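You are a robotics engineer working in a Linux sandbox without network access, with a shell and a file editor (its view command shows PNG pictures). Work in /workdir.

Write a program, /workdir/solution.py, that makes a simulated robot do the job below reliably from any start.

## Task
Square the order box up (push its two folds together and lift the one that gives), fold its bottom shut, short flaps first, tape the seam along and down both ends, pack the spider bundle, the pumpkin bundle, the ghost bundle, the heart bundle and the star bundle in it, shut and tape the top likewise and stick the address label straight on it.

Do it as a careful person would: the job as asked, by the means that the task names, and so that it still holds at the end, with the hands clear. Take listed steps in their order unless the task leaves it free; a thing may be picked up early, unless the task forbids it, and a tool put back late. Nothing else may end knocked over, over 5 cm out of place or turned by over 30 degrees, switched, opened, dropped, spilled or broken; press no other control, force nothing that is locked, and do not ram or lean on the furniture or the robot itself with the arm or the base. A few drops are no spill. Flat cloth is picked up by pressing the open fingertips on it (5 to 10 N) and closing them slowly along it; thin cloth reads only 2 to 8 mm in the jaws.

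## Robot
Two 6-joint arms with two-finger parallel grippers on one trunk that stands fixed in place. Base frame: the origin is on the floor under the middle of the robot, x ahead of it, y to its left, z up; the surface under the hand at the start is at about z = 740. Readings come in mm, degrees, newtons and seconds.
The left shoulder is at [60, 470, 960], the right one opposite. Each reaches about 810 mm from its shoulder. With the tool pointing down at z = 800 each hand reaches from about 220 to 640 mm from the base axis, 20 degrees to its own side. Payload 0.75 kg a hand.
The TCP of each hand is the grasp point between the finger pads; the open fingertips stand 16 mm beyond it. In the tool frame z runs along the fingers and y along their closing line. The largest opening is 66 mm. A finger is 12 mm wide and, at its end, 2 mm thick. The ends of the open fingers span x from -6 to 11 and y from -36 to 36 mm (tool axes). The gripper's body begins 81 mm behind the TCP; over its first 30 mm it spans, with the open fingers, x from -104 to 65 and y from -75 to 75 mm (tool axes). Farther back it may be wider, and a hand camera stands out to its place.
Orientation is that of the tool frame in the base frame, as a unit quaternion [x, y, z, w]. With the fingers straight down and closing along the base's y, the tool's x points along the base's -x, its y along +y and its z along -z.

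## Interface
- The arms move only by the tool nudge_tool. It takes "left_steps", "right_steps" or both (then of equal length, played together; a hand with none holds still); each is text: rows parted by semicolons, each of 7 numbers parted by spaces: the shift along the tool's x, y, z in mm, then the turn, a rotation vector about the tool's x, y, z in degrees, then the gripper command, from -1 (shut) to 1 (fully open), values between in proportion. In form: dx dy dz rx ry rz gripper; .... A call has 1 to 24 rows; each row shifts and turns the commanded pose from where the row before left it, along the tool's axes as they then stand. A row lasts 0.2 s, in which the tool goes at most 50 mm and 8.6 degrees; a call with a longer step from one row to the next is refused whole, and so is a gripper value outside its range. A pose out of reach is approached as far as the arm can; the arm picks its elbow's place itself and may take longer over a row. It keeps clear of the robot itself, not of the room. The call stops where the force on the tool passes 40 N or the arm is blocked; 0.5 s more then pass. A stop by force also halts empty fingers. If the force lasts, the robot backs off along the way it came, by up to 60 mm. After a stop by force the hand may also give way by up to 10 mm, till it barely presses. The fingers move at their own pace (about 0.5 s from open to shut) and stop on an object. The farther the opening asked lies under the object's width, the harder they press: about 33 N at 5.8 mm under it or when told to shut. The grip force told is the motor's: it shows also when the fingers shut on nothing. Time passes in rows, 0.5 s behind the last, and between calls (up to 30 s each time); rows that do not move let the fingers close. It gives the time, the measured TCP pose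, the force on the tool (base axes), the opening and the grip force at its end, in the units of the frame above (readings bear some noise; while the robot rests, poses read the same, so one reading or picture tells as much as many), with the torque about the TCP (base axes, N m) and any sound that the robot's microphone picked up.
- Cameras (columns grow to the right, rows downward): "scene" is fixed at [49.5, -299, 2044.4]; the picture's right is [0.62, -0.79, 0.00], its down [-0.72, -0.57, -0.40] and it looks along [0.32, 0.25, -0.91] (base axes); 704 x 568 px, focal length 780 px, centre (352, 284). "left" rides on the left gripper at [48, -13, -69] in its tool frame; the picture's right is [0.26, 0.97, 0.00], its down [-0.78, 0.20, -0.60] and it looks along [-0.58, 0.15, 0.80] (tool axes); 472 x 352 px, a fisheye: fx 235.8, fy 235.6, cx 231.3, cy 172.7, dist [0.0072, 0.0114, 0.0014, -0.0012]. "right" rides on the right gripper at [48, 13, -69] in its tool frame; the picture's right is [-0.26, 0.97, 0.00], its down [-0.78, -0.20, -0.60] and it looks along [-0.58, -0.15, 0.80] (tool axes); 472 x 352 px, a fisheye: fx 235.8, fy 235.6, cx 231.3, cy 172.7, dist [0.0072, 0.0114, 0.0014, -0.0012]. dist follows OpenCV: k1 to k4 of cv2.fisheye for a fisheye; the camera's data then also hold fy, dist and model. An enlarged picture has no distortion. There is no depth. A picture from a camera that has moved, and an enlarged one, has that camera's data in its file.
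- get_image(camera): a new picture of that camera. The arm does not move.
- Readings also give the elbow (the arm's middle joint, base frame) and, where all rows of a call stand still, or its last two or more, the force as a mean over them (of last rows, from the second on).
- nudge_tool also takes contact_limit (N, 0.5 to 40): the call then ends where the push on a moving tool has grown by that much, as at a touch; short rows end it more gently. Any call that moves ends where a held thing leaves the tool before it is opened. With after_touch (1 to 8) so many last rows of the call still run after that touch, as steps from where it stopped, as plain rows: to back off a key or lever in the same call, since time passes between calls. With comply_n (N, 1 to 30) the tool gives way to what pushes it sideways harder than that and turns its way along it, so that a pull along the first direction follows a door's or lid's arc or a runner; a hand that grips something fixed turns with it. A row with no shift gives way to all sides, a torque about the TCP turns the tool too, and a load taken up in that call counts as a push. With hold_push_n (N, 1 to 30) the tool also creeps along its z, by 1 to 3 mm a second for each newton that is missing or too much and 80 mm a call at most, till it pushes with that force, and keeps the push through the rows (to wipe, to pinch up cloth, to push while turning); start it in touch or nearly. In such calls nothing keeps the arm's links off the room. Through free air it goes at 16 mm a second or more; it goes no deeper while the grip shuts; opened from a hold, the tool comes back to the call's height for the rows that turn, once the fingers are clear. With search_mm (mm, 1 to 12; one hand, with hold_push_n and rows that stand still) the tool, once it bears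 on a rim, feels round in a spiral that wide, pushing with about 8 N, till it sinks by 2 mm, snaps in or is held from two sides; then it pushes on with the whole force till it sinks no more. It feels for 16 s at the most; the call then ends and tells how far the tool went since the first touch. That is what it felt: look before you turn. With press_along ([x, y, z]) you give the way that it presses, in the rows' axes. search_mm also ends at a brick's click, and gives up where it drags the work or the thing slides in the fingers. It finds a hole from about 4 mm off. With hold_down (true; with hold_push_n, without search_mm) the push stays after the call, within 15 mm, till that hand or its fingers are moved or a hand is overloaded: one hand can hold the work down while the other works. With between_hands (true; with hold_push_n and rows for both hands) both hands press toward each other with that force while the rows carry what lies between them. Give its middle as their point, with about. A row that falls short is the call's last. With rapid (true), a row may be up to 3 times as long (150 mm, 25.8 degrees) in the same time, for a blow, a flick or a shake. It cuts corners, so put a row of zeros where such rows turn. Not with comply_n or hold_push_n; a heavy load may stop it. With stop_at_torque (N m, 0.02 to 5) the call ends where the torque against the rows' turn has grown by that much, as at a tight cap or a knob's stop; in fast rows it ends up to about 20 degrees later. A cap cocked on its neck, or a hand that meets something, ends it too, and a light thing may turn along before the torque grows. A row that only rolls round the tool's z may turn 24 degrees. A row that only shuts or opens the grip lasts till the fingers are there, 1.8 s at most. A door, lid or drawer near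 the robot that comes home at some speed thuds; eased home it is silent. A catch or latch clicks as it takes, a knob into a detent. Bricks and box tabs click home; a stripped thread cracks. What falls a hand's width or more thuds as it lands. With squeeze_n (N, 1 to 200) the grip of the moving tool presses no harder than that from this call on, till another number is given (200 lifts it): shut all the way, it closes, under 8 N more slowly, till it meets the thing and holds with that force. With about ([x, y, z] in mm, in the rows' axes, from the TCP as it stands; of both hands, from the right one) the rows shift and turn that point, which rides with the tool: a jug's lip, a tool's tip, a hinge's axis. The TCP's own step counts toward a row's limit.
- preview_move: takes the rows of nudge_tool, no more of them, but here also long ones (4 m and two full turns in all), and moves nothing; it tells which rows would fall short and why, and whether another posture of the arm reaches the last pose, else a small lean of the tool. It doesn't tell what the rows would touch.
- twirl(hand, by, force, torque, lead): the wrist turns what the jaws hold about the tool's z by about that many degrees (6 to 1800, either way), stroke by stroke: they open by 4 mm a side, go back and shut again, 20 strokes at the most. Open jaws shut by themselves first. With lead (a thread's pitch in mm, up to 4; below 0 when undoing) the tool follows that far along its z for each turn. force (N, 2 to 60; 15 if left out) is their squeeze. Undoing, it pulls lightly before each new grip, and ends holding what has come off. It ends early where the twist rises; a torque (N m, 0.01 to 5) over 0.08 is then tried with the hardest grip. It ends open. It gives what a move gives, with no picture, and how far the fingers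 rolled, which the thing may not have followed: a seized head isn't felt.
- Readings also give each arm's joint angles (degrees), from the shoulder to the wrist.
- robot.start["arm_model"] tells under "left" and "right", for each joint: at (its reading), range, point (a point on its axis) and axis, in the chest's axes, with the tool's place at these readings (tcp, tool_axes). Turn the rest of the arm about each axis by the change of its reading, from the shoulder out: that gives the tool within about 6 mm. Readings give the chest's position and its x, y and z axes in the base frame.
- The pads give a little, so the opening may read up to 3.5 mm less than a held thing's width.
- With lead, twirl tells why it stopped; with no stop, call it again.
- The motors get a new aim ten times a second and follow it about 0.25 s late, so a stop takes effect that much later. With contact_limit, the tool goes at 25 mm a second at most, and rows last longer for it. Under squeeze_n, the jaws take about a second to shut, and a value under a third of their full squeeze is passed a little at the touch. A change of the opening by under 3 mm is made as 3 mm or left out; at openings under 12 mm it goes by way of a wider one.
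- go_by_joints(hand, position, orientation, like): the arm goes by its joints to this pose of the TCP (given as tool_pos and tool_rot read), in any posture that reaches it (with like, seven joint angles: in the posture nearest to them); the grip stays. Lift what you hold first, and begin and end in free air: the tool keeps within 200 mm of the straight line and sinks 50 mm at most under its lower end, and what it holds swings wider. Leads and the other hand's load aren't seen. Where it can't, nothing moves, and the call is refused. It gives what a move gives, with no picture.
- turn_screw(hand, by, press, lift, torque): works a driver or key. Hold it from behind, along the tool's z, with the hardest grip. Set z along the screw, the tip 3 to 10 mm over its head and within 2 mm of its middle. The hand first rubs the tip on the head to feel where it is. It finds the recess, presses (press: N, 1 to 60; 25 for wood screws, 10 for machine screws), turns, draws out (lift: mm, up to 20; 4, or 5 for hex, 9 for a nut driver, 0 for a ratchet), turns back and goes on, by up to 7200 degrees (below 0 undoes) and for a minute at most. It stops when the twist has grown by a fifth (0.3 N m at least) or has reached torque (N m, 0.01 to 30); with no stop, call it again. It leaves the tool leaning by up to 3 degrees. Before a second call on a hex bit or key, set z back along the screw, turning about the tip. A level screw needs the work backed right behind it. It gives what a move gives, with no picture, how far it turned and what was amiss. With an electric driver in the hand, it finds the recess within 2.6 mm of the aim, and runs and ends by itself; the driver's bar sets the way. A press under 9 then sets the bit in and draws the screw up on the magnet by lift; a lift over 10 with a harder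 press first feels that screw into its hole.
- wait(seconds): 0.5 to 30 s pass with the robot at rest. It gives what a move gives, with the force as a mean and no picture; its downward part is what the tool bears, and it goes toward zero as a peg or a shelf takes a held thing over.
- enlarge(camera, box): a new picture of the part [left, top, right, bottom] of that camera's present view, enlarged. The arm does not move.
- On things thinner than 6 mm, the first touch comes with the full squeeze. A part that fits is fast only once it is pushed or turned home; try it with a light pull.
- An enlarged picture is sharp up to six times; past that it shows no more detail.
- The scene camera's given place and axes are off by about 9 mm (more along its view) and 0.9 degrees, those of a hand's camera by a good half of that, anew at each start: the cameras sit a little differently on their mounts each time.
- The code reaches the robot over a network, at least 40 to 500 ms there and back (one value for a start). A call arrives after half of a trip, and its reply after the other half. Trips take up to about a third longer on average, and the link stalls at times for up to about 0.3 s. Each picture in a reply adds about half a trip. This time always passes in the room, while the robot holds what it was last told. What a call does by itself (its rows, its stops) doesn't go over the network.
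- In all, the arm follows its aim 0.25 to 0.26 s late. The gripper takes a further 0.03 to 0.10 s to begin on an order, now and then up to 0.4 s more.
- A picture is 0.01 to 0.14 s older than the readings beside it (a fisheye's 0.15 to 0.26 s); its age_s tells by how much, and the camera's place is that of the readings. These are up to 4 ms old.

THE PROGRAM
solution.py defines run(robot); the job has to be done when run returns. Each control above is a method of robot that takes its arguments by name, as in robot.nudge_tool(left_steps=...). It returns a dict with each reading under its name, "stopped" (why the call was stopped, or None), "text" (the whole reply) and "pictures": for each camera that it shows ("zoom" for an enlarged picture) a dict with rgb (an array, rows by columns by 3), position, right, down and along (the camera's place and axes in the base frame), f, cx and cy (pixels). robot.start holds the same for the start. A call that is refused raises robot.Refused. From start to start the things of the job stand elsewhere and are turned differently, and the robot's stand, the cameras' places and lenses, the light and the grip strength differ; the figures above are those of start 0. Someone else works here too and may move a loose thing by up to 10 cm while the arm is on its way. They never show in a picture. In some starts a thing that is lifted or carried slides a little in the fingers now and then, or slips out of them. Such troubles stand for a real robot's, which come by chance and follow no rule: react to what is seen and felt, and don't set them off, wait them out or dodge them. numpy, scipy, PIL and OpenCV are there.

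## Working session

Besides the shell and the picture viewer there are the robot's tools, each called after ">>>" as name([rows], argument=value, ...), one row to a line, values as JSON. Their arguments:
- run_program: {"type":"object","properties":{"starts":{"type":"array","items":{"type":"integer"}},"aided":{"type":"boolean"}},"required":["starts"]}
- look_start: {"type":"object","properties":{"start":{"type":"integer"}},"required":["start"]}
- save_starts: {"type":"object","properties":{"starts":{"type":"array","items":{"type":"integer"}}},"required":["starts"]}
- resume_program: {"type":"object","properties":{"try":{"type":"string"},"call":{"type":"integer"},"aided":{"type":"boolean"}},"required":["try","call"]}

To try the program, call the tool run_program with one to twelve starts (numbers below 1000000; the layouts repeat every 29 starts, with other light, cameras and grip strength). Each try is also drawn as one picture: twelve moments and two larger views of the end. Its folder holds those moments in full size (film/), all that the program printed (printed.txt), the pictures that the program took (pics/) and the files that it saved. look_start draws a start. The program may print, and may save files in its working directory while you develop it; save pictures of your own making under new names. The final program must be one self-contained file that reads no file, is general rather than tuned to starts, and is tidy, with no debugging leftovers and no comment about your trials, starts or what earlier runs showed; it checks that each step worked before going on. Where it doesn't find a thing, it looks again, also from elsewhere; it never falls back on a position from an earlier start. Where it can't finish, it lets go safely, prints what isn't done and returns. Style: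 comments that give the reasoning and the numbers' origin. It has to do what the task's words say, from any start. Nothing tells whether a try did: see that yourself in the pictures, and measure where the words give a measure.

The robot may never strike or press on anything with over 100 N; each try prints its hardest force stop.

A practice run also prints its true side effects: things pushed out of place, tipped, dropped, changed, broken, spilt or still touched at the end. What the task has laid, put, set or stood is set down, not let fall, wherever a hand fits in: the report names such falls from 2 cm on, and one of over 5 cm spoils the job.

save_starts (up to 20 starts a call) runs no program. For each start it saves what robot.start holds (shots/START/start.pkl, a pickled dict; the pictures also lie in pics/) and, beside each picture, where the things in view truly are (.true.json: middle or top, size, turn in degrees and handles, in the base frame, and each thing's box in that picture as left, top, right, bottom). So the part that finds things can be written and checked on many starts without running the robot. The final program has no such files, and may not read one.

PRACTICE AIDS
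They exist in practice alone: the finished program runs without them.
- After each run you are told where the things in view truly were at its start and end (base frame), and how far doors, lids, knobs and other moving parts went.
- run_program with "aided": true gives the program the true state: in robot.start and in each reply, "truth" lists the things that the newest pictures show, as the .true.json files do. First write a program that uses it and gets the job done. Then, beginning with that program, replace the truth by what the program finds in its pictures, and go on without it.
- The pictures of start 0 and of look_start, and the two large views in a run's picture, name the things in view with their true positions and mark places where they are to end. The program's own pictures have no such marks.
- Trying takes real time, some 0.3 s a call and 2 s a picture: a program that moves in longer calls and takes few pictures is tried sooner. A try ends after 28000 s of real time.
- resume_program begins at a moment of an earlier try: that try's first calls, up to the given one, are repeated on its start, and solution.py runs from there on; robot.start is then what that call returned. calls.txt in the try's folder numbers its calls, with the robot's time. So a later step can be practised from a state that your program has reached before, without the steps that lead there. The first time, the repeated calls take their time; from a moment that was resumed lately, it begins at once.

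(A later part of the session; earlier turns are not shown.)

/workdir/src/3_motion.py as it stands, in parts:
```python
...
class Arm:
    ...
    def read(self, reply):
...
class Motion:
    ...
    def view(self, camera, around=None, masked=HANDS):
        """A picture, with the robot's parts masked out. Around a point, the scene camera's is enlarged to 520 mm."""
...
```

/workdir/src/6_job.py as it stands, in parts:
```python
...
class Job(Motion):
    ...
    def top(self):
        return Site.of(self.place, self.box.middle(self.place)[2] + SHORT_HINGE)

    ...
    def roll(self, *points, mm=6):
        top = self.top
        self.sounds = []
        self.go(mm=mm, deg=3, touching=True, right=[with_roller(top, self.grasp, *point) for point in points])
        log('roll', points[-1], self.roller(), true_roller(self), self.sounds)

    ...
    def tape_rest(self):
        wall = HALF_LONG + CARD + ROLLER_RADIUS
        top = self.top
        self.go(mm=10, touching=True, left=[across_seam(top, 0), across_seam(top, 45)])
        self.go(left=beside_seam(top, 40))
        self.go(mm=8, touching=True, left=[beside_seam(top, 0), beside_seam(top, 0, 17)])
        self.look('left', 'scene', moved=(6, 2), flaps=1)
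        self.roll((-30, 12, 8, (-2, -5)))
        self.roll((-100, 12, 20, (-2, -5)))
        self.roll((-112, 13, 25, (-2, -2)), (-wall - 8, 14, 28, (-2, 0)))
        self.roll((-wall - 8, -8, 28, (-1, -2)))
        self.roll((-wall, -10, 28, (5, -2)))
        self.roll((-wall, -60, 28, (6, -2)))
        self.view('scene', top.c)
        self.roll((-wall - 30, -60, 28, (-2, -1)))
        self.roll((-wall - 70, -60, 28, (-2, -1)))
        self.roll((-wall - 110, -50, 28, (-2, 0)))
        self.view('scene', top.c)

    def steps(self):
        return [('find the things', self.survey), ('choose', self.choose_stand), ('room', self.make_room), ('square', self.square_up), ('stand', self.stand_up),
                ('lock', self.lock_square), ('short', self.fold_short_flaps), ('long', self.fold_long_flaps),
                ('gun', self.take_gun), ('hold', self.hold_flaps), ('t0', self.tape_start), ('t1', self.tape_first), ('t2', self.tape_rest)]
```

```bash
cd /workdir && cat src/2_vision.py
```

```text
# ---------------------------------------------------------------- pictures

class View:
    """A picture with its lens. An 'eye' is the camera's Pose, its axes right, down and along."""

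    def __init__(self, camera, picture):
        self.camera = camera
        self.rgb = balanced(cv2.GaussianBlur(picture['rgb'].astype(np.float32), (0, 0), 0.7))
        u, _, v = np.linalg.svd(np.column_stack([picture['right'], picture['down'], picture['along']]))
        self.told = Pose(np.array(picture['position'], float), u @ v)
        self.focal = np.array([picture['f'], picture.get('fy', picture['f'])])
        self.centre = np.array([picture['cx'], picture['cy']])
        self.bulge = [*picture['dist'][::-1], 1] if picture.get('model') == 'fisheye' else None
        self.eye = self.told
        self.joints = None
        self.free = np.ones(self.rgb.shape[:2], np.float32)

    def pixels(self, points, eye=None):
        eye = eye or self.eye
        d = (points - eye.p) @ eye.R
        if self.bulge is None:
            return self.centre + self.focal * d[..., :2] / np.maximum(d[..., 2:], 1)
        r = norm(d[..., :2])[..., None] + 1e-9
        t = np.minimum(np.arctan2(r, d[..., 2:]), 1.6)
        return self.centre + self.focal * d[..., :2] / r * t * np.polyval(self.bulge, t * t)

    def rays(self, pixels, eye=None):
        a = (pixels - self.centre) / self.focal
        r = norm(a)[..., None] + 1e-9
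        t = np.arctan(r)
        if self.bulge is not None:
            for _ in range(4):
                t = np.minimum(r, 1.6) / np.polyval(self.bulge, t * t)
        return np.concatenate([a / r * np.sin(t), np.cos(t)], axis=-1) @ (eye or self.eye).R.T

    def hide(self, points, grow):
        """Mark the hull of these points as showing the robot."""
        hull = np.zeros(self.free.shape, np.uint8)
        cv2.fillConvexPoly(hull, cv2.convexHull(self.pixels(points, self.told).round().astype(np.int32)), 1)
        self.free[cv2.dilate(hull, np.ones((grow, grow), np.uint8)) > 0] = 0

    def hide_balls(self, middles, radii):
        off = middles - self.eye.p
        for px, size, ahead in zip(self.pixels(middles), radii / norm(off), unit(off) @ self.eye.R[:, 2]):
            if ahead > 0.2:
                cv2.circle(self.free, tuple(px.round().astype(int)), int(self.focal[0] * min(size, 0.8)), 0, -1)

    def sample(self, pixels):
        """Colours at an array of pixels; NaN outside the picture and on the robot."""
        pixels = pixels.astype(np.float32)
        colour, free = (cv2.remap(image, pixels[..., 0], pixels[..., 1], cv2.INTER_LINEAR) for image in (self.rgb, self.free))
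        return np.where(free[..., None] > 0.99, colour, np.nan)


def log_ratio(rgb, a, b):
    """Ratios of channels hardly change with shade; the 8 grey levels calm the noise in the dark."""
    return np.log((rgb[..., a] + 8) / (rgb[..., b] + 8))


def balanced(rgb):
    """Take out colour cast and exposure: what is bright and nearly grey, mostly the table, becomes a grey of 140."""
    some = rgb[::4, ::4].reshape(-1, 3)
    grey = some[(np.abs(log_ratio(some, 0, 2)) < 0.26) & (some.min(1) > 85)]
    if len(grey) < 200:
        return rgb
    brightness = grey.mean(1, keepdims=True)
    return rgb / np.median(grey / brightness, axis=0) * (140 / np.median(brightness))


def ramp(value, low, high):
    return np.clip((value - low) / (high - low), 0, 1)


def card_like(rgb):
    """ln(red/blue) is within 0.15 of zero for the grey table, and 0.5 to 1 for card."""
    return ramp(log_ratio(rgb, 0, 2), 0.05, 0.55)


def red_like(rgb):
    """The gun's red falls off from red to green only; card and orange cloth fall off evenly down to blue."""
    return ramp(log_ratio(rgb, 0, 1) - log_ratio(rgb, 1, 2), 0.2, 0.6)


def tape_like(rgb):
    """ln(green/blue) is about 0.4 for card and over 1 for the orange tape."""
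    return ramp(log_ratio(rgb, 1, 2), 0.4, 0.9)


def paper_like(rgb):
    return ramp(rgb.min(-1), 100, 175)


def board_like(rgb):
    """Darker than the table, or coloured like a bundle."""
    return np.maximum(1 - ramp(rgb.mean(-1), 88, 118), ramp(log_ratio(rgb, 0, 2), 0.1, 0.3))


class Outline(NamedTuple):
    """Points on a model's outline: on which solid, where on it, and their pixels and outward normals."""
    solid: np.ndarray
    spot: np.ndarray
    pixel: np.ndarray
    normal: np.ndarray

    def points(self, solids):
        return solids.middle[self.solid] + (solids.axes[self.solid] @ self.spot[..., None])[..., 0]

    def only(self, keep):
        return Outline(*(column[keep] for column in self))


def outline_of(solids, view, eye, spacing=8):
    """Sample every edge of the solids, and keep what has solid on one side in the picture and none on the other."""
    rows = []
    for k, half in enumerate(solids.half):
        for a in range(3):
            n = int(2 * half[a] / spacing)
            for signs in itertools.product((-1, 1), repeat=2):
                spot = np.roll(np.column_stack([(np.arange(n) * 2 + 1) / max(n, 1) - 1, np.tile(signs, (n, 1))]), a, axis=1)
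                rows.append(np.column_stack([np.full(n, k), np.full(n, a), spot * half]))
    rows = np.vstack(rows)
    solid, axis = rows[:, :2].astype(int).T
    points = Outline(solid, rows[:, 2:], None, None).points(solids)
    pixel = view.pixels(points, eye)
    normal = unit((view.pixels(points + solids.axes[solid, :, axis], eye) - pixel)[:, ::-1] * [1, -1] + 1e-9)
    line = Outline(solid, rows[:, 2:], pixel, normal).only(np.isfinite(view.sample(pixel[None])[0, :, 0]))
    if not len(line.solid):
        return line
    probes = line.pixel[:, None] + np.array([-4, -0.4, 0.4, 4])[:, None] * line.normal[:, None]
    covered = np.isfinite(solids.depth(eye.p, view.rays(probes, eye)))
    inward = (covered == [0, 0, 1, 1]).all(1)
    line.normal[inward] *= -1
    return line.only(inward | (covered == [1, 1, 0, 0]).all(1))


def find_edges(view, line, likeness, reach):
    """Move each outline point along its normal to the nearest step from the thing to something else."""
    s = np.arange(-reach - 3, reach + 3.1, 0.5)
    rgb = view.sample(line.pixel[:, None] + s[:, None] * line.normal[:, None])
    windows = np.lib.stride_tricks.sliding_window_view(rgb, 13, axis=1)
    inner, outer = windows[..., :4].mean(-1), windows[..., -4:].mean(-1)
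    step = np.nan_to_num(likeness(inner) - likeness(outer)) > 0.4
    # The edge lies where the colour is halfway between both sides: the area under the profile tells where.
    change = (inner - outer)[..., None]
    share = ((windows - outer[..., None]) * change).sum(2) / ((change ** 2).sum(2) + 1e-6)
    off = np.nan_to_num(share.sum(-1) / 2 - 3.25, nan=9)
    cost = np.where(step & (np.abs(off) < 0.6), np.abs(s[6:-6] + off), np.inf)
    rows, best = np.arange(len(cost)), cost.argmin(1)
    found = line._replace(pixel=line.pixel + (s[6:-6][best] + off[rows, best])[:, None] * line.normal)
    return found.only(np.isfinite(cost[rows, best]))


class Fit(NamedTuple):
    x: np.ndarray
    covariance: np.ndarray
    points: int         # outline points in sight
    share: float        # the part of them that lies on an edge in the picture
    surprise: float     # how far the result is from the prior, as a squared Mahalanobis distance

    @property
    def good(self):
        return self.points > 25 and self.share > 0.6 and self.surprise < 60


def fit_outline(views, solids_at, eyes_at, likeness, prior, covariance, start=None, reaches=(20, 13, 8, 5, 3, 3)):
    """Bring a model's outline onto the edges in the views, weighed against a Gaussian prior on its parameters.

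    The search for edges narrows from round to round, and what stays far off counts less and less.
    """
    x = np.array(prior if start is None else start, float)
    information = np.linalg.inv(covariance)
    for reach in reaches:
        solids, eyes = solids_at(x), eyes_at(x)
        lines = [outline_of(solids, view, eye) for view, eye in zip(views, eyes)]
        edges = [find_edges(view, line, likeness, reach) if len(line.solid) else line for view, line in zip(views, lines)]

        def misses(x):
            solids = solids_at(x)
            return np.concatenate([((view.pixels(edge.points(solids), eye) - edge.pixel) * edge.normal).sum(1)
                                   for view, eye, edge in zip(views, eyes_at(x), edges)])

        miss = misses(x)
        slope = np.column_stack([(misses(x + 0.01 * e) - miss) / 0.01 for e in np.eye(len(x))])
        scale, step = max(reach / 4, 0.8), np.zeros(len(x))
        for _ in range(6):
            weight = 1 / (1 + ((miss + slope @ step) / scale) ** 2) / max(scale, 2) ** 2
            normal = slope.T @ (slope * weight[:, None]) + information
            step = -np.linalg.solve(normal, slope.T @ (weight * miss) + information @ (x - prior))
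        x += step
    points = sum(len(line.solid) for line in lines)
    share = (np.abs(miss + slope @ step) < 1.5).sum() / max(points, 1)
    return Fit(x, np.linalg.inv(normal), points, share, (x - prior) @ information @ (x - prior))


def rough_shift(views, solids, middle, likeness, mm, deg):
    """Try shifts and turns of a thing on the table; gives (x, y, yaw) of the one whose outline shows best."""
    shifts = np.linspace(-mm, mm, 2 * math.ceil(mm / 7) + 1)
    shifts = np.array(list(itertools.product(shifts, shifts, [0])))
    yaws = np.linspace(-deg, deg, 2 * math.ceil(deg / 4) + 1)
    score = -0.02 * (norm(shifts) / mm)[None] - 0.02 * np.abs(yaws / deg)[:, None]
    for view in views:
        line = outline_of(solids, view, view.eye, 16)
        if len(line.solid) < 5:
            continue
        points = line.points(solids)
        # Probes 6 mm to either side of the outline, fixed to the thing, bridge the gaps of the grid.
        aside = view.rays(line.pixel + line.normal) - view.rays(line.pixel)
        for i, yaw in enumerate(yaws):
            inner, outer = (likeness(view.sample(view.pixels(
                (points + side * unit(aside) - middle) @ spin(2, yaw).T + middle + shifts[:, None]))) for side in (-6, 6))
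            score[i] += np.nan_to_num(inner - outer).mean(1)
    i, j = np.unravel_index(score.argmax(), score.shape)
    return np.array([*shifts[j, :2], yaws[i]])


class Plan:
    """Views laid onto a level plane, so that lengths and angles on it can be read off."""

    def __init__(self, views, middle, size, mm):
        self.mm, self.origin = mm, np.array([middle[0] - size[0] / 2, middle[1] - size[1] / 2, middle[2]])
        i, j = np.meshgrid(np.arange(0, size[0], mm), np.arange(0, size[1], mm))
        points = self.points = self.origin + np.stack([i, j, 0 * i], axis=-1)
        self.rgb, best = np.full(points.shape, np.nan, np.float32), np.zeros(i.shape)
        for view in views:
            # Each point is taken from the view that looks down on it most steeply.
            rgb, steep = view.sample(view.pixels(points)), unit(view.eye.p - points)[..., 2]
            better = np.isfinite(rgb[..., 0]) & (steep > best)
            self.rgb[better], best[better] = rgb[better], steep[better]

    def point(self, column, row):
        return self.origin + [column * self.mm, row * self.mm, 0]

    def best_match(self, image, solids, yaws, rim=14):
        """Place (x, y, yaw) and score (1 at best) where the image is 1 within the solids' footprint and 0 round it."""
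        image = np.nan_to_num(2 * image - 1).astype(np.float32)
        r = int(((norm(solids.middle[:, :2]) + norm(solids.half[:, :2])).max() + rim) / self.mm) + 1
        grid = np.stack(np.mgrid[-r:r + 1, -r:r + 1, 0:1], axis=-1)[:, :, 0, [1, 0, 2]] * self.mm
        footprint = Solids(level(solids.middle), solids.axes, solids.half + [0, 0, 1000])
        best = (None, -1)
        for yaw in yaws:
            out = footprint.distance(grid @ spin(2, yaw))
            inside, around = out < 0, (out >= 0) & (out < rim)
            kernel = (inside / inside.sum() - around / around.sum()).astype(np.float32) / 2
            _, score, _, at = cv2.minMaxLoc(cv2.filter2D(image, -1, kernel, borderType=cv2.BORDER_CONSTANT))
            if score > best[1]:
                best = (np.array([*self.point(*at)[:2], yaw]), score)
        return best


def at_place(solids, place):
    return solids.placed(np.array([*place[:2], 0]), spin(2, place[2]))


def refine(views, solids, likeness, place):
    """The place (x, y, yaw) of a thing from its outline, starting some mm off; None if the outline does not show."""
    fit = fit_outline(views, lambda x: at_place(solids, x), lambda x: [view.eye for view in views], likeness,
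                      place, np.diag([15.0, 15.0, 6.0]) ** 2, reaches=(13, 8, 5, 3, 3))
    return fit.x if fit.good else None


# ---------------------------------------------------------------- what is known of the robot's errors and the box

# Where the top corner of an open finger shows in its camera, on the plane of the fingertips (tool axes).
FINGER_CORNER = np.array([8.2, 33.6, 0.0])


class Rig:
    """One Gaussian estimate of the errors in the readings, and of where the box stands.

    The box has known sizes and stands on a known table, so every picture of it measures the camera's true pose.
    For each arm: offsets of the six joints, shift and turn of the shoulder, shift and turn of the camera's mount.
    The spreads follow the robot's description (some mm, and 2 to 6 degrees at the hand, mostly from the wrist).
    """
    PART = {'left': np.arange(18), 'right': np.arange(18, 36), 'scene': np.arange(36, 42), 'box': np.arange(42, 45)}
    ARM_SPREAD = [0.8, 0.6, 0.6, 2.2, 1.8, 1.8, 4, 4, 4, 0.5, 0.8, 0.3, 4, 4, 4, 0.4, 0.4, 0.4]
    PLAY = 0.25     # degrees by which each joint may lie off its reading from one picture to the next

    def __init__(self):
        self.x = np.zeros(45)
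        self.covariance = np.diag(np.array(2 * self.ARM_SPREAD + [9, 9, 14, 0.6, 0.6, 0.6] + [100, 100, 30], float) ** 2)

    def tool(self, hand, q, x=None):
        """Where the fingertips truly are when the joints read q."""
        error = (self.x if x is None else x)[self.PART[hand]]
        pose, base = forward(hand, q + error[:6]), turn(error[9:12])
        return Pose(SHOULDER[hand] + error[6:9] + base @ (pose.p - SHOULDER[hand]), base @ pose.R)

    def joints(self, hand, pose):
        """What the joints will read when the fingertips truly are at this pose; None if it is out of reach."""
        error = self.x[self.PART[hand]]
        back = turn(-error[9:12])
        q = inverse(hand, Pose(SHOULDER[hand] + back @ (pose.p - SHOULDER[hand] - error[6:9]), back @ pose.R))
        return None if q is None else q - error[:6]

    def eye(self, view, x=None, play=0):
        error = (self.x if x is None else x)[self.PART[view.camera]]
        if view.camera == 'scene':
            return Pose(view.told.p + error[:3], turn(error[3:]) @ view.told.R)
        read, true = forward(view.camera, view.joints), self.tool(view.camera, view.joints + play, x)
        return Pose(true.p + true.R @ (read.R.T @ (view.told.p - read.p) + error[12:15]),
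                    true.R @ turn(error[15:]) @ read.R.T @ view.told.R)

    def update(self, miss, spread):
        """A Kalman step: miss(x) would be zero but for noise of that spread. An unlikely miss is left out."""
        now = miss(self.x)
        slope = np.column_stack([(miss(self.x + 0.01 * e) - now) / 0.01 for e in np.eye(len(self.x))])
        weight = np.linalg.inv(slope @ self.covariance @ slope.T + spread ** 2 * np.eye(len(now)))
        if now @ weight @ now < 25:
            gain = self.covariance @ slope.T @ weight
            self.x -= gain @ now
            self.covariance -= gain @ slope @ self.covariance

    def see_fingers(self, views):
        """The open fingers' top corners tell how the camera sits. Only the fingers are dark in all of the views."""
        view, read = views[0], forward(views[0].camera, views[0].joints)
        brightest = np.max([v.rgb.mean(-1) / np.percentile(v.rgb, 75) for v in views], axis=0).astype(np.float32)
        for side in (-1, 1):
            spots = np.stack(np.meshgrid(np.arange(-8, 22, 0.2), side * np.arange(20, 50, 0.2), 0, indexing='ij'), -1)[:, :, 0]
            pixels = view.pixels(read.p + spots @ read.R.T, view.told).astype(np.float32)
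            shade = cv2.remap(brightest, pixels[..., 0], pixels[..., 1], cv2.INTER_LINEAR)
            dark = shade < np.percentile(shade, (3, 80)).mean()
            corner = pixels[dark][(spots[dark] @ [1, -0.2 * side, 0]).argmax()]

            def miss(x):
                tool = self.tool(view.camera, view.joints, x)
                return view.pixels(tool.p + tool.R @ (FINGER_CORNER * [1, side, 1]), self.eye(view, x)) - corner
            self.update(miss, 1.2)


# The box, as measured in the pictures: inside 220 x 150, walls 90 high, flaps 75 long, card 3.5 thick.
# The long flaps are hinged one thickness farther out than the short ones, so that they lie on top.
HALF_LONG, HALF_WIDE, CARD, FLAP = 110.0, 75.0, 3.5, 75.0
LONG_HINGE, SHORT_HINGE = 46.5, 42.75       # from the walls' middle
FLAT = 2.0                                  # the angle between the walls of the flat box


class Box:
    """The box's shape. Its x runs along the long walls and its z toward the end that is being worked on.

    The flaps' angles (0 straight, 90 shut) go round: long at -y, short at +x, long at +y, short at -x.
    """

    def __init__(self):
        self.lying = True
        self.shear = FLAT
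        self.flaps = np.zeros(4)
        self.far_flaps = 0.0

    def axes(self, yaw):
        return spin(2, yaw) @ spin(0, 90 if self.lying else 0)

    def middle(self, place, shear=None):
        """A lying box is placed by its lowest wall, which stays put while the others swing."""
        if self.lying:
            swing = heading(self.shear if shear is None else shear) * HALF_WIDE
            return np.array([*place[:2], TABLE + CARD]) + self.axes(place[2]) @ swing
        return np.array([*place[:2], TABLE + LONG_HINGE + max(FLAP * cos(self.far_flaps) - 0.8, CARD / 2)])

    def panels(self, place, change=np.zeros(8)):
        """Walls and flaps at (x, y, yaw); change: of height, two tilts, shear and the four flaps."""
        shear = self.shear + change[3]
        across, items = heading(shear), []
        sides = ((-HALF_WIDE * across, X, HALF_LONG, LONG_HINGE), (HALF_LONG * X, across, HALF_WIDE, SHORT_HINGE),
                 (HALF_WIDE * across, -X, HALF_LONG, LONG_HINGE), (-HALF_LONG * X, -across, HALF_WIDE, SHORT_HINGE))
        for (inner, along, half, hinge), angle in zip(sides, self.flaps + change[4:]):
            out = np.array([along[1], -along[0], 0])
            wall = inner + out * CARD / 2
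            items.append((wall, np.array([along, -out, Z]).T, (half + 1, CARD / 2, hinge - 0.5)))
            for end, a in ((Z, angle), (-Z, self.far_flaps)):
                way, face = end * cos(a) - out * sin(a), out * cos(a) + end * sin(a)
                items.append((wall + end * hinge + way * (FLAP - 0.6) / 2, np.array([along, face, way]).T,
                              (half - 2, CARD / 2, (FLAP - 0.6) / 2)))
        return Solids.of(items).placed(self.middle(place, shear) + change[0] * Z,
                                       turn([change[1], change[2], 0]) @ self.axes(place[2]))


def fit_box(rig, box, views, moved=(0, 0), shear=1.0, flaps=3.0, tilt=0.4):
    """Fit the box in the views and, if it is found, improve the rig's estimate and the box's shape.

    moved: mm and degrees by which it may have slid; shear, flaps, tilt: the degrees by which these are unsure.
    If it does not fit well there, it is sought as far off as someone may have pushed it.
    """
    cameras = list(dict.fromkeys(view.camera for view in views))
    used = np.concatenate([Rig.PART[name] for name in ['box'] + cameras])
    n = len(used)
    extra = np.r_[0.7 + 2 * tilt, tilt, tilt, shear, np.broadcast_to(flaps, 4), [Rig.PLAY] * 6 * len(views)]
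    prior = np.r_[rig.x[used], 0 * extra]
    cache = {}

    def solids_at(x):
        key = (*x[:3], *x[n:n + 8])
        if key not in cache:
            cache[key] = box.panels(x[:3], x[n:n + 8])
        return cache[key]

    def eyes_at(x):
        full = rig.x.copy()
        full[used] = x[:n]
        return [rig.eye(view, full, play) for view, play in zip(views, x[n + 8:].reshape(-1, 6))]

    def attempt(mm, deg):
        known = rig.covariance + np.diag(np.r_[np.zeros(42), mm, mm, deg] / 2) ** 2
        covariance = np.diag(np.r_[np.zeros(n), extra ** 2])
        covariance[:n, :n] = known[np.ix_(used, used)]
        start = prior.copy()
        if mm > 10:
            start[:3] += rough_shift(views, solids_at(prior), np.r_[prior[:2], 0], card_like, mm, deg)
        return fit_outline(views, solids_at, eyes_at, card_like, prior, covariance, start), known

    fit, known = attempt(*moved)
    if fit.share < 0.85 or not fit.good:
        fit, known = max((fit, known), attempt(120, 32), key=lambda found: found[0].good * found[0].share)
    if fit.good:
        # The rest of the estimate follows through its correlation with what was fitted.
        before = known[np.ix_(used, used)]
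        gain = known[:, used] @ np.linalg.inv(before)
        rig.x += gain @ (fit.x - prior)[:n]
        rig.covariance = known + gain @ (fit.covariance[:n, :n] - before) @ gain.T
        box.shear += fit.x[n + 3]
        box.flaps = box.flaps + fit.x[n + 4:n + 8]
        for view, eye in zip(views, eyes_at(fit.x)):
            view.eye = eye
    return fit
```

```bash
cd /workdir && cat src/4_things.py src/5_poses.py dev/hooks.py build.sh lg dev/off.py dev/s.py
```

```text
# ---------------------------------------------------------------- the things on the table

def block(low, high):
    low, high = np.array(low, float), np.array(high, float)
    return (low + high) / 2, np.eye(3), (high - low) / 2


def standing(x, y, size, turns=(0,)):
    """Cuboids on the table, about (x, y) in a thing's own axes. Several turned ones make a drum."""
    return [(np.array([x, y, TABLE + size[2] / 2]), spin(2, deg), np.array(size) / 2) for deg in turns]


# Sizes as measured in the pictures, each in the thing's own level axes.
FLAT_BOX = Solids.of(standing(HALF_WIDE, 0, (370, 240, 12)))
BOARD = Solids.of(standing(0, 0, (190, 280, 13)))
BUNDLE_ZONE = Solids.of(standing(0, 0, (160, 256, 44)))
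# The gun lies on its side, x from the handle to the roller. It is placed by the middle of its handle.
HANDLE = Solids.of([block((-60, -11, TABLE + 14), (60, 11, TABLE + 44))])
HUB = Solids.of(standing(129, 25.5, (72, 30, 57), (0, 45, 90, 135)))
GUN = HANDLE.plus(Solids.of(standing(129, 25.5, (100, 42, 58), (0, 45, 90, 135)) + standing(205, -20, (85, 55, 58))
                            + standing(65, 15, (50, 50, 58))))
GUN_MIDDLE = 29.0       # the height of the handle's middle and of the tape's
# From the handle's middle: the roller, the orange parts (roll, roller and the tape between them), and balls round all.
ROLLER, ROLLER_RADIUS = np.array([235.0, -33.5, 0.0]), 12.0
TAPE = Solids.of([([129, 25.5, 0], spin(2, deg), (53, 10.5, 24)) for deg in np.arange(0, 180, 22.5)]
                 + [(ROLLER, spin(2, deg), (11.5, 5, 24)) for deg in (0, 45, 90, 135)] + [([178, -36, 0], spin(2, -9), (56, 0.5, 24))])
GUN_BALLS = np.array([[-45, 0, 0, 20], [0, 0, 0, 20], [45, 0, 0, 24], [129, 25.5, 0, 61], [190, -10, 0, 45], [225, -25, 0, 38]], float)
# The label lies on its feeder, x along it from the end that overhangs.
LABEL_HEIGHT = TABLE + 75
LABEL = Solids.of([block((-50, -31, LABEL_HEIGHT - 0.4), (50, 31, LABEL_HEIGHT + 0.4))])
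FEEDER = Solids.of(standing(33, 0, (118, 120, 75)))

PLATE = block((-300, -900, 0), (172, 900, 838))         # the robot's own
FAR_SIDE = block((650, -200, 0), (1500, 1200, 1010))    # where the instruction cards stand
# On long ways the arms also keep above all that lies on the table, which is under 80 mm high.
ROOM = Solids.of([PLATE, FAR_SIDE, block((172, -1200, 0), (1500, 1200, TABLE + 80))])


def find_flat_box(views):
    plan = Plan(views, [450, -150, TABLE + 8], (640, 900), 3)
    return plan.best_match(card_like(plan.rgb), FLAT_BOX, range(-177, 1, 3))


def find_board(views, box):
    plan = Plan(views, [470, 170, TABLE + 13], (560, 700), 3)
    image = np.where(box.distance(plan.points) < 12, 0, board_like(plan.rgb))
    return plan.best_match(image, BOARD, range(-180, 0, 3))


def find_gun(views):
    plan = Plan(views, [430, -450, TABLE + 48], (560, 640), 3)
    return plan.best_match(red_like(plan.rgb), HANDLE.plus(HUB), range(-90, 90, 3))


def find_label(views):
    plan = Plan(views, [600, -330, LABEL_HEIGHT], (400, 560), 2)
    return plan.best_match(paper_like(plan.rgb), LABEL, range(-90, 90, 3))


def find_table_edge(views):
    """The x at which the table begins: the gap before it is darker all along."""
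    plan = Plan(views, [240, 0, TABLE], (240, 1000), 3)
    shade = np.log(plan.rgb.mean(-1) + 8)
    steps = np.nan_to_num(np.clip(shade[:, 3:] - shade[:, :-3], -0.3, 0.3)).sum(0)
    return plan.point(np.flatnonzero(steps > 0.6 * steps.max())[-1] + 0.5, 0)[0]


# ---------------------------------------------------------------- where the hands go, in the box's own terms

class Site(NamedTuple):
    """A point of the box, with u along its long walls (to the robot's right) and e across (away from the robot)."""
    c: np.ndarray
    u: np.ndarray
    e: np.ndarray

    @staticmethod
    def of(place, z):
        return Site(np.array([*place[:2], z]), heading(place[2]), heading(place[2] + 90))

    def at(self, u, e, z):
        return self.c + u * self.u + e * self.e + z * Z


def at_folds(flat, out, up, push=0):
    """Shut fingertips at the two folds of the flat box. They lean outward, so that an edge of each, which the
    fold can turn on, bears on it: flat pads would hold the fold shut."""
    return {'left': Pose(flat.at(-HALF_LONG - out, 0, up[0]), frame(leaning((-flat.u, 30)), y=-flat.u), 0, push * flat.u),
            'right': Pose(flat.at(HALF_LONG + 2 * HALF_WIDE + out, 0, up[1]), frame(leaning((flat.u, 26)), y=-flat.u), 0,
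                          -push * flat.u)}


def at_rising_fold(flat, shear, push):
    """The right hand at the fold that rises, on its arc about the lower corner."""
    corner = flat.at(HALF_LONG + 2 * HALF_WIDE * cos(shear), 0, CARD + 2 * HALF_WIDE * sin(shear))
    return at_folds(flat, 0, (0, 0))['right'].but(p=corner, push=push)


def on_upper_flap(middle, rolled, depth, dip, slant):
    """Fingers over and under the lying tube's upper near flap, with the tube rolled by so much toward standing.
    They dip against the flap's plane, and come in at a slant within it."""
    roll = turn(-rolled * middle.u)
    way = turn(-dip * middle.u) @ (middle.e * cos(slant) - middle.u * sin(slant))
    spot = -(LONG_HINGE + FLAP - depth) * middle.e + (HALF_WIDE + CARD / 2) * Z
    return Pose(middle.c + roll @ spot, roll @ frame(way, y=turn(-dip * middle.u) @ -Z))


def astride_short_flaps(top, angle, radius):
    """Fingers on both sides of each short flap, both flaps leaning toward the left by that angle."""
    way = Z * cos(angle) - top.u * sin(angle)
    return {hand: Pose(top.at(-side * (HALF_LONG + CARD / 2), 0, 0) + radius * way, frame(-way, x=-top.e))
            for hand, side in SIDE.items()}


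def on_short_flap(top, hand, angle, off=0):
    """A shut fingertip on the outside of a short flap, or so far off it. The hand leans away from the other one and
    toward the robot, which keeps its rail and second camera off the long flaps. The push is the crease's: it bends
    with 16 N mm a degree, and by 35 degrees it has begun to yield."""
    inward = top.u * SIDE[hand]
    radius = np.interp(angle, (60, 110), (50, 40))
    way, face = Z * cos(angle) + inward * sin(angle), Z * sin(angle) - inward * cos(angle)
    force = 0 if off else np.interp(angle, (30, 60, 130), (0, 4, 9))
    return Pose(top.at(-SIDE[hand] * (HALF_LONG + CARD / 2), 28, 0) + radius * way + (5 + off) * face,
                frame(leaning((-inward, np.interp(angle, (0, 40), (35, 17))), (-top.e, 18)), x=-top.e), 0, -force * face)


def between_short_flaps(top, up, gap):
    """Fingers in the gap between the short flaps: opened there, their backs hold both flaps down."""
    return Pose(top.at(0, 3, up), frame(-Z, x=-top.e), gap)


def on_long_flap(top, hand, angle, up=0, force=0):
    """A shut finger laid from outside over a long flap's edge: the far one for the left hand, the near one for the
    right. Pressed down, its sloping back sends the flap inward, and the push goes into the table instead of sliding
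    the light box. As the flap sinks, the hand steepens and draws back to its tip."""
    side = SIDE[hand]
    slope, over = np.interp(angle, (30, 42, 65, 90), (10, 15, 28, 45)), np.interp(angle, (42, 65, 80, 90), (22, 16, 10, 0))
    along, slant = (-92, 32) if hand == 'left' else (30, 25)
    ahead = spin(2, slant) @ (-side * top.e)
    way, under = ahead * cos(slope) - Z * sin(slope), -ahead * sin(slope) - Z * cos(slope)
    edge = top.at(along, side * (HALF_WIDE + CARD / 2 - FLAP * sin(angle)), CARD + FLAP * cos(angle) + up)
    return Pose(edge + over * way - (2 + 0.44 * over) * under, frame(way, x=side * np.cross(ahead, Z)), 0, -force * Z)


def across_seam(top, up, force=0):
    """The open left fingers on both long flaps, leaning back so that the gun can come near."""
    return Pose(top.at(-20, 0, 8 + up), frame(leaning((-top.u, 42)), x=-Z), OPEN, -force * Z)


def beside_seam(top, up, force=0):
    """The open left fingers on the far long flap, leaning away from the gun's way."""
    return Pose(top.at(15, 56, 6 + up), frame(leaning((top.e, 38), (-top.u, 15)), x=-top.e), OPEN, -force * Z)


def at_handle(gun, up=0):
    """Fingers at the gun's handle, as near to the heavy roll as they fit."""
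    site = Site.of(gun, TABLE + 5)
    return Pose(site.at(32, 0, up), frame(-Z, x=site.u))


# Lifted, the gun swings in the fingers until its handle lies against the hand: its pose in the tool's axes.
HANG = 47.5
HANGING = Pose(np.array([-5, 5, -44.0]), np.array([[cos(HANG), 0, sin(HANG)], [0, -1, 0], [sin(HANG), 0, -cos(HANG)]]).T)


def with_roller(top, grasp, u, z, lean=8, push=(0, 0)):
    """The pose that has the roller's axis at (u, z) from the middle of the shut flaps' surface. The handle stands up
    from it and leans by so much toward the left, which is the way that the gun goes."""
    gun = np.column_stack([top.u * sin(lean) - Z * cos(lean), top.u * cos(lean) + Z * sin(lean), -top.e])
    R = gun @ grasp.R.T
    return Pose(top.at(u, 0, 1.5 * CARD + z) - R @ (grasp.p + grasp.R @ ROLLER), R, 0, push[0] * top.u + push[1] * Z)


# ================================================================ development hooks
import pickle, glob, os, time, io, traceback
np.set_printoptions(precision=1, suppress=True, linewidth=220)
DEV = dict(stop=None, extra=None, overlay=False)
_G = globals()
class _P(pickle.Pickler):
    def persistent_id(s, o): return o.__name__ if isinstance(o, type) and _G.get(o.__name__) is o and o.__module__ == Pose.__module__ else None
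class _U(pickle.Unpickler):
    def persistent_load(s, n): return _G[n]
def dump(o, f):
    with open(f, 'wb') as h: _P(h).dump(o)
def undump(f): return _U(open(f, 'rb')).load()
def log(*a):
    with open('log.txt', 'a') as f: print(Spy.n, *a, file=f)
def say(*a):
    log(*a); print(Spy.n, *a)
class Spy:
    n = 0; truth = {}; last = None
    def __init__(s, robot):
        s.robot, s.start, s.Refused = robot, robot.start, robot.Refused
        s.take(robot.start)
    def take(s, r):
        if r.get('truth'): Spy.truth = {t['name']: t for t in r['truth']}
        Spy.last = r
    def __getattr__(s, name):
        def call(**kw):
            r = getattr(s.robot, name)(**kw); Spy.n += 1; s.take(r)
            for line in r['text'].split('\n'):
                if re.search(r'heard|short|stopped:|blocked|reach', line) and not line.startswith('stops so'): log('  !!', line[:200])
            if r['stopped']: log('  STOP', r['stopped'][:150])
            return r
        return call
def true_box():
    T = Spy.truth; A, B = [], []
    ang = ' '.join('%s=%.0f' % (''.join(w[0] for w in n.split()[2:3 if 'wall' in n else 4]), t['now']) for n, t in sorted(T.items()) if n.startswith('order box') and 'now' in t)
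    if 'order box' not in T: return ang
    t = T['order box']
    return 'front %s yaw %s tilt %s %s' % (np.array(t['centre']), t['yaw'], t['tilt'], ang)
def overlay(view, solids, name):
    im = np.clip(view.rgb, 0, 255).astype(np.uint8); im[view.free < 1, 2] //= 2
    line = outline_of(solids, view, view.eye, 5)
    for p in line.pixel: cv2.circle(im, tuple(p.round().astype(int)), 1, (0, 255, 0), -1)
    cv2.imwrite(name, im[..., ::-1])
_fit_box = fit_box
def fit_box(rig, box, views, *a, **kw):
    f = _fit_box(rig, box, views, *a, **kw); place = rig.x[42:]
    log('  fit', '+'.join(v.camera[0] for v in views), 'ok ' if f.good else 'BAD', f.points, '%.2f s%.0f' % (f.share, f.surprise), place, 'shear %.0f' % box.shear, box.flaps.round(),
        '| wall', box.panels(place).middle[0], '| true', true_box())
    for v in views: overlay(v, box.panels(place), 'fit_%03d_%s.jpg' % (Spy.n, v.camera[0]))
    return f
_play = Motion.play
def play(self, paths, touching):
    try: _play(self, paths, touching)
    finally:
        fr = [f.name for f in traceback.extract_stack() if f.name not in ('go', 'play', 'run', '<module>')][-2:]
        log('/'.join(fr), ' | '.join('%s %s err %s F %s w %.0f q %s' % (h[0], a.pose.p.round().astype(int), a.pose.p - a.aim.p, a.force.round().astype(int), a.width, a.q.round().astype(int)) for h, a in self.arm.items() if h in paths))
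Motion.play = play
def save(job, k):
    r = job.call('wait', seconds=0.5) if 'left_tool_pos' not in Spy.last else Spy.last
    dump(({n: v for n, v in vars(job).items() if n != 'robot'}, k, Spy.n, r['right_tool_pos']), 'state_%d_%.1f.pkl' % (Spy.n, r['time']))
def run(robot):
    spy, k = Spy(robot), 0
    if robot.start.get('time', 1) > 0.01:
        fs = [f for f in glob.glob('/workdir/runs/*/state_[0-9]*_*.[0-9].pkl') if abs(float(f.split('_')[-1][:-4]) - robot.start['time']) < 6]
        f = min(sorted(fs, reverse=True), key=lambda f: norm(np.array(undump(f)[3]) - robot.start['right_tool_pos']) + abs(float(f.split('_')[-1][:-4]) - robot.start['time']))
        state, k, Spy.n, p = undump(f)
        print('mismatch', np.array(p) - robot.start['right_tool_pos'], robot.start['time'])
        job = Job.__new__(Job); vars(job).update(state, robot=spy); say('resumed', f)
    else:
        job = Job(spy)
    _G['JOB'] = job; marks = []
    for k, (name, step) in list(enumerate(job.steps()))[k:]:
        log('=====', k, name); t = time.time()
        try: step()
        except Exception as e:
            say('FAILED', name, repr(e), [(f.name, f.lineno) for f in traceback.extract_tb(e.__traceback__)][-4:]); break
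        save(job, k + 1); marks.append('%d@%d' % (k + 1, Spy.n))
        if k == DEV['stop']: break
    else: marks.append('DONE')
    if DEV['extra']: DEV['extra'](job)
    print(' '.join(marks))
def peek(tag=''):
    """truth only: a scene picture whose truth is logged"""
    if 'truth' in Spy.last:
        JOB.call('get_image', camera='scene'); log('  peek', tag, true_box())
def shot(view, solids):
    overlay(view, solids, 'fit_%03d_%s.jpg' % (Spy.n, view.camera[0]))
def true_thing(name):
    t = Spy.truth.get(name)
    return t and (t['centre'], t.get('handles'), t['yaw'], t['tilt'])
def true_roller(job):
    if 'truth' not in Spy.last: return ''
    JOB.call('get_image', camera='scene'); t = Spy.truth.get('red tape gun'); b = Spy.truth.get('order box')
    if not t or not b: return 'unseen'
    c, h = np.array(t['centre'], float), np.array(t['handles'][0], float)
    d = unit(c - h); gy = -job.arm['right'].pose.R[:, 1]; gz = unit(np.cross(d, gy)); gx = turn(-10.3 * gz) @ d
    r = c + 141.5 * gx - 50.5 * np.cross(gz, gx)
    top = job.top; u = heading(b['yaw']); u = u * np.sign(u @ top.u); e = np.cross(Z, u); m = np.array(b['centre']); m = m + 76.75 * e * np.sign((top.c - m) @ e) + 48 * Z
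    return 'true %s boxoff %s' % ((r - m) @ np.column_stack([u, e, Z]), (m - top.c - 5.25 * Z) @ np.column_stack([u, e, Z]))
#!/bin/sh
# ./build.sh [extra dev files]: src + dev hooks -> solution.py ;  ./build.sh final: src alone
cd /workdir
if [ "$1" = final ]; then cat src/*.py > solution.py; else cat src/*.py dev/hooks.py "$@" > solution.py; fi
python3 -m py_compile solution.py
#!/bin/sh
# lg RUN [tail lines] [grep -v pattern]: compact log
f=$(ls -d /workdir/runs/$1_* | head -1)/log.txt
sed -e 's/_run_code\///; s/| wall \[[^]]*\] //; s/ \(bt\|ft\|lt\|rt\|bb\|fb\|lb\|rb\)=-\?[01]\b//g; s/\[ */[/g; s/  */ /g' $f | grep -v "${3:-^$}" | tail -n ${2:-60} | cut -c1-${4:-210}
"""offline helpers: load the src modules into this namespace"""
import glob, pickle, sys, time
for f in sorted(glob.glob('/workdir/src/*.py')): exec(compile(open(f).read(), f, 'exec'))
np.set_printoptions(precision=1, suppress=True, linewidth=200)
import json
_G=globals()
class _U(pickle.Unpickler):
    def persistent_load(s,n): return _G[n]
def state(f):
    job=Job.__new__(Job); vars(job).update(_U(open(glob.glob(f)[0],'rb')).load()[0]); return job
def show(plan,gamma=0.7): return (255*np.clip(np.nan_to_num(plan.rgb)/255,0,1)**gamma).astype(np.uint8)
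def write(ims,cols,name='v/a.png'):
    h=max(i.shape[0] for i in ims); w=max(i.shape[1] for i in ims); ims=[np.pad(i,((0,h-i.shape[0]),(0,w-i.shape[1]),(0,0))) for i in ims]
    while len(ims)%cols: ims.append(ims[0]*0)
    cv2.imwrite('/workdir/'+name,np.vstack([np.hstack(ims[i:i+cols]) for i in range(0,len(ims),cols)])[...,::-1])
def shot(st):
    S=pickle.load(open(f'/workdir/shots/{st}/start.pkl','rb')); T={}
    for c in ('scene','left','right'): T.update({t['name']:t for t in json.load(open(f'/workdir/shots/{st}/pics/000_{c}.true.json'))['things']})
    class R:
        start=S
        def get_image(s,camera): return dict(S,text='',pictures={camera:S['pictures'][camera]})
    return Job(R()),T
DEV['stop']=12
```

```bash
cd /workdir && ls runs | tail -12; ls runs/050_start12 runs/050_start12/film runs/050_start12/pics | head -90; ./lg 050 45
```

```text
040_start7
040_start9
041_start12
042_start12
043_start12
044_start12
045_start12
046_start12
047_start12
048_start12
049_start12
050_start12
runs/050_start12:
calls.txt
film
film.png
fit_193_l.jpg
fit_196_l.jpg
fit_215_l.jpg
fit_215_s.jpg
log.txt
pics
printed.txt
solution.py
state_199_360.7.pkl
state_210_372.1.pkl
state_236_406.4.pkl

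runs/050_start12/film:
00_344s.png
01_357s.png
02_362s.png
03_367s.png
04_368s.png
05_386s.png
06_390s.png
07_395s.png
08_396s.png
09_401s.png
10_403s.png
11_406s.png

runs/050_start12/pics:
237_left.json
237_left.png
238_scene.json
238_scene.png
240_left.json
240_left.png
241_scene.json
241_scene.png
245_scene.json
245_scene.png
247_scene.json
247_scene.png
249_scene.json
249_scene.png
251_scene.json
251_scene.png
253_scene.json
253_scene.png
258_left.json
258_left.png
259_zoom.json
259_zoom.png
261_scene.json
261_scene.png
263_scene.json
263_scene.png
265_scene.json
265_scene.png
267_scene.json
267_scene.png
269_scene.json
269_scene.png
271_scene.json
271_scene.png
272_zoom.json
272_zoom.png
274_scene.json
274_scene.png
276_scene.json
276_scene.png
278_scene.json
278_scene.png
279_zoom.json
279_zoom.png
195 tape_start r [451 -153 1125] err [0.9 -0.7 -0.3] F [4 4 -2] w 22 q [40 -1 86 -1 51 -9]
196 gunfit False 114 0.56 [3.2 -0.9 4.1 -0. 0.2 0.3]
197 roller [103. -1.1 18.8] true [101.7 -3.8 19.2] boxoff [-0.3 -0.7 0.3]
198 tape_start r [479 -185 1051] err [-0.8 -1.6 4.3] F [0 0 -2] w 22 q [33 0 100 5 36 -19]
199 tape_start/settle r [480 -182 1047] err [-0.5 0.9 0.3] F [0 0 -2] w 22 q [33 1 100 5 36 -19]
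199 ===== 11 t1
200 tape_first/roll r [463 -166 1042] err [-3.2 3.6 -5.1] F [9 0 -3] w 22 q [37 1 101 2 36 -11]
201 roll (125.5, -60, 8, (-7, 0)) [112.4 -0.7 -64.4] true [124.4 -3.3 -64.6] boxoff [-0.3 -0.7 0.3] []
202 !! heard: rip
202 tape_first/roll r [464 -164 1098] err [-2.2 5.1 -0.9] F [5 -3 -8] w 22 q [37 -1 92 2 45 -11]
203 roll (125.5, -8, 8, (-7, 2)) [110.9 3.7 -8.4] true [126. 1. -7.8] boxoff [-0.3 -0.7 0.3] ['rip']
204 tape_first/roll r [452 -153 1121] err [-1.9 3.7 -3.9] F [4 4 -2] w 22 q [39 -1 87 0 50 -8]
205 roll (107.5, 18, 8, (-2, 0)) [97.4 0.7 14.5] true [98.2 -3.5 14. ] boxoff [-1. -0. 0.3] []
206 !! heard: rip
206 tape_first/roll r [447 -153 1118] err [-4.6 0.8 -1.1] F [5 4 5] w 22 q [40 -2 89 -1 50 -8]
207 roll (103.5, 12, 8, (-2, -5)) [94.7 -3.2 11.3] true [95.8 -8.1 10.9] boxoff [-1. -0. 0.3] ['rip']
208 !! heard: rip, rip
208 tape_first/roll r [411 -119 1118] err [-6.6 -0.4 -1. ] F [-3 -3 -7] w 22 q [48 -2 89 -7 51 2]
209 roll (55, 12, 8, (-2, -5)) [43.9 -6.8 11.7] true [44.1 -11.4 11.3] boxoff [-1. -0. 0.3] ['rip, rip']
210 ===== 12 t2
211 tape_rest l [341 -74 949] err [-1. 0.1 -7.6] F [0 0 -2] w 66 q [68 28 79 -26 38 37]
212 tape_rest l [405 -60 947] err [-1.4 -0. -2.4] F [-6 7 -1] w 66 q [45 56 28 36 85 84]
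213 tape_rest l [404 -59 918] err [-2.3 1.2 8.6] F [6 -6 26] w 64 q [45 52 40 38 77 79]
215 fit l+s ok 149 0.94 s3 [354.2 -89.5 -45. ] shear 91 [90. 90. 90. 90.] | true front [298. -147. 861.] yaw -45.0 tilt 90 bb=90 b=89 fb=90 lb=90 l=91 rb=90 r=91
216 !! heard: rip, rip, rip
216 tape_rest/roll r [353 -58 1118] err [-2.4 1.2 -0.5] F [-1 -6 0] w 22 q [61 1 85 -18 54 18]
217 roll (-30, 12, 8, (-2, -5)) [-38.3 -1.4 12. ] true [-38.7 -2.3 10.8] boxoff [0.9 -2.3 0.3] ['rip, rip, rip']
218 !! heard: rip, rip
218 tape_rest/roll r [274 22 1117] err [-2.6 2.8 0.5] F [0 -6 2] w 22 q [80 13 71 -37 68 32]
219 roll (-100, 12, 20, (-2, -5)) [-109.3 1.2 11.5] true [-111.7 -2. 10.8] boxoff [0.9 -2.3 0.3] ['rip, rip']
220 tape_rest/roll r [228 69 1108] err [-5.7 6.6 -3.7] F [0 -5 -6] w 22 q [88 25 55 -43 79 31]
221 roll (-133.5, 14, 28, (-2, 0)) [-149.1 0.6 8.3] true [-152. -3. 7.5] boxoff [0.9 -2.3 0.3] []
222 tape_rest/roll r [228 68 1076] err [-6.1 6.5 -14. ] F [0 8 -2] w 22 q [88 25 61 -44 76 34]
223 roll (-133.5, -8, 28, (-1, -2)) [-147.2 -3.6 -23. ] true [-151.1 -8. -24.3] boxoff [0.9 -2.3 0.3] []
224 !! heard: snap
224 tape_rest/roll r [241 56 1074] err [1.2 -0.5 -14.2] F [-2 11 -2] w 22 q [87 24 63 -44 76 33]
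225 roll (-125.5, -10, 28, (5, -2)) [-120.7 -7.2 -22. ] true [-131. -9.4 -25.1] boxoff [0.9 -2.3 0.3] ['snap']
226 tape_rest/roll r [236 58 1068] err [-3.9 1.9 30.3] F [-11 15 28] w 22 q [88 21 71 -49 69 38]
227 roll (-125.5, -60, 28, (6, -2)) [-122.6 9.1 -28.4] true [-130.7 -10.9 -27.5] boxoff [0.9 -0.9 0.3] []
229 tape_rest/roll r [225 80 1054] err [6.6 2.9 16.2] F [3 -5 5] w 23 q [89 27 64 -48 72 38]
230 roll (-155.5, -60, 28, (-2, -1)) [-147.9 12.9 -42.8] true [-127.6 -8.4 -28.5] boxoff [0.2 -1.6 0.3] []
231 tape_rest/roll r [188 112 1032] err [-2.4 5.7 -5.7] F [1 -8 -5] w 22 q [93 36 52 -45 77 39]
232 roll (-195.5, -60, 28, (-2, -1)) [-207.1 0.6 -67.2] true [-217.6 -8.6 -68.9] boxoff [0.2 -1.6 0.3] []
233 tape_rest/roll r [157 141 1041] err [-5.2 7. -6.9] F [2 -10 -7] w 22 q [96 48 28 -45 88 33]
234 roll (-235.5, -50, 28, (-2, 0)) [-250.9 0.3 -58.8] true [-260.7 -8.4 -59.9] boxoff [0.2 -1.6 0.3] []
```

View /workdir/start0/pics/000_scene.png

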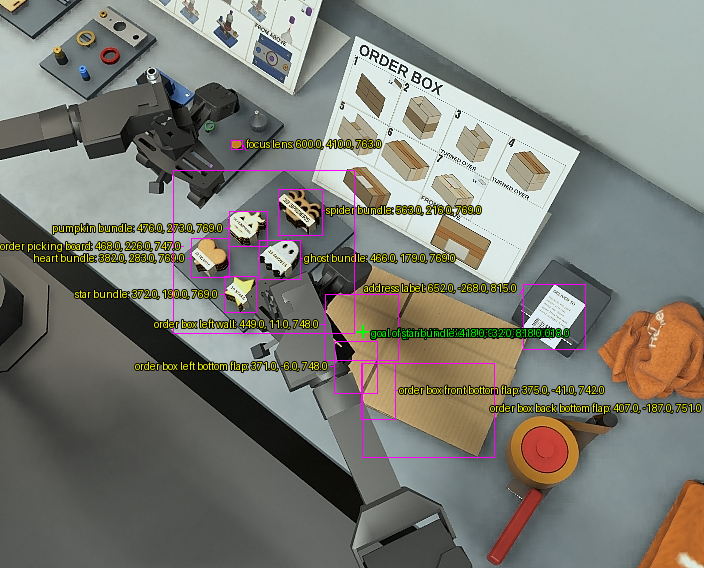

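```bash
cd /workdir && python3 - <<'E'
import re
s=open('src/6_job.py').read()
a=s.index("        self.roll((-30, 12, 8, (-2, -5)))"); b=s.index("    def steps(self):")
s=s[:a]+'''        self.roll((-30, 12, 20, (-2, -5)))
        self.roll((-95, 12, 50, (-2, -5)))
        self.roll((-108, 13, 56, (-2, -2)), (-wall + 2, 14, 60, (-2, 0)))
        self.roll((-wall + 2, 2, 60, (-1, -2)))
        self.roll((-wall, 0, 60, (6, -2)))
        self.roll((-wall, -48, 60, (6, -2)))
        self.view('scene', top.c)
        self.roll((-wall, -50, 45, (6, -2)))
        self.roll((-wall - 3, -50, 35, (6, -2)))
        self.roll((-wall - 8, -50, 25, (6, -2)))
        self.view('scene', top.c)
        self.roll((-wall - 30, -55, 25, (-2, -1)))
        self.roll((-wall - 70, -55, 28, (-2, -1)))
        self.view('scene', top.c)

'''+s[b:]
open('src/6_job.py','w').write(s)
E
./build.sh dev/s.py
```

```text
(no output)
```

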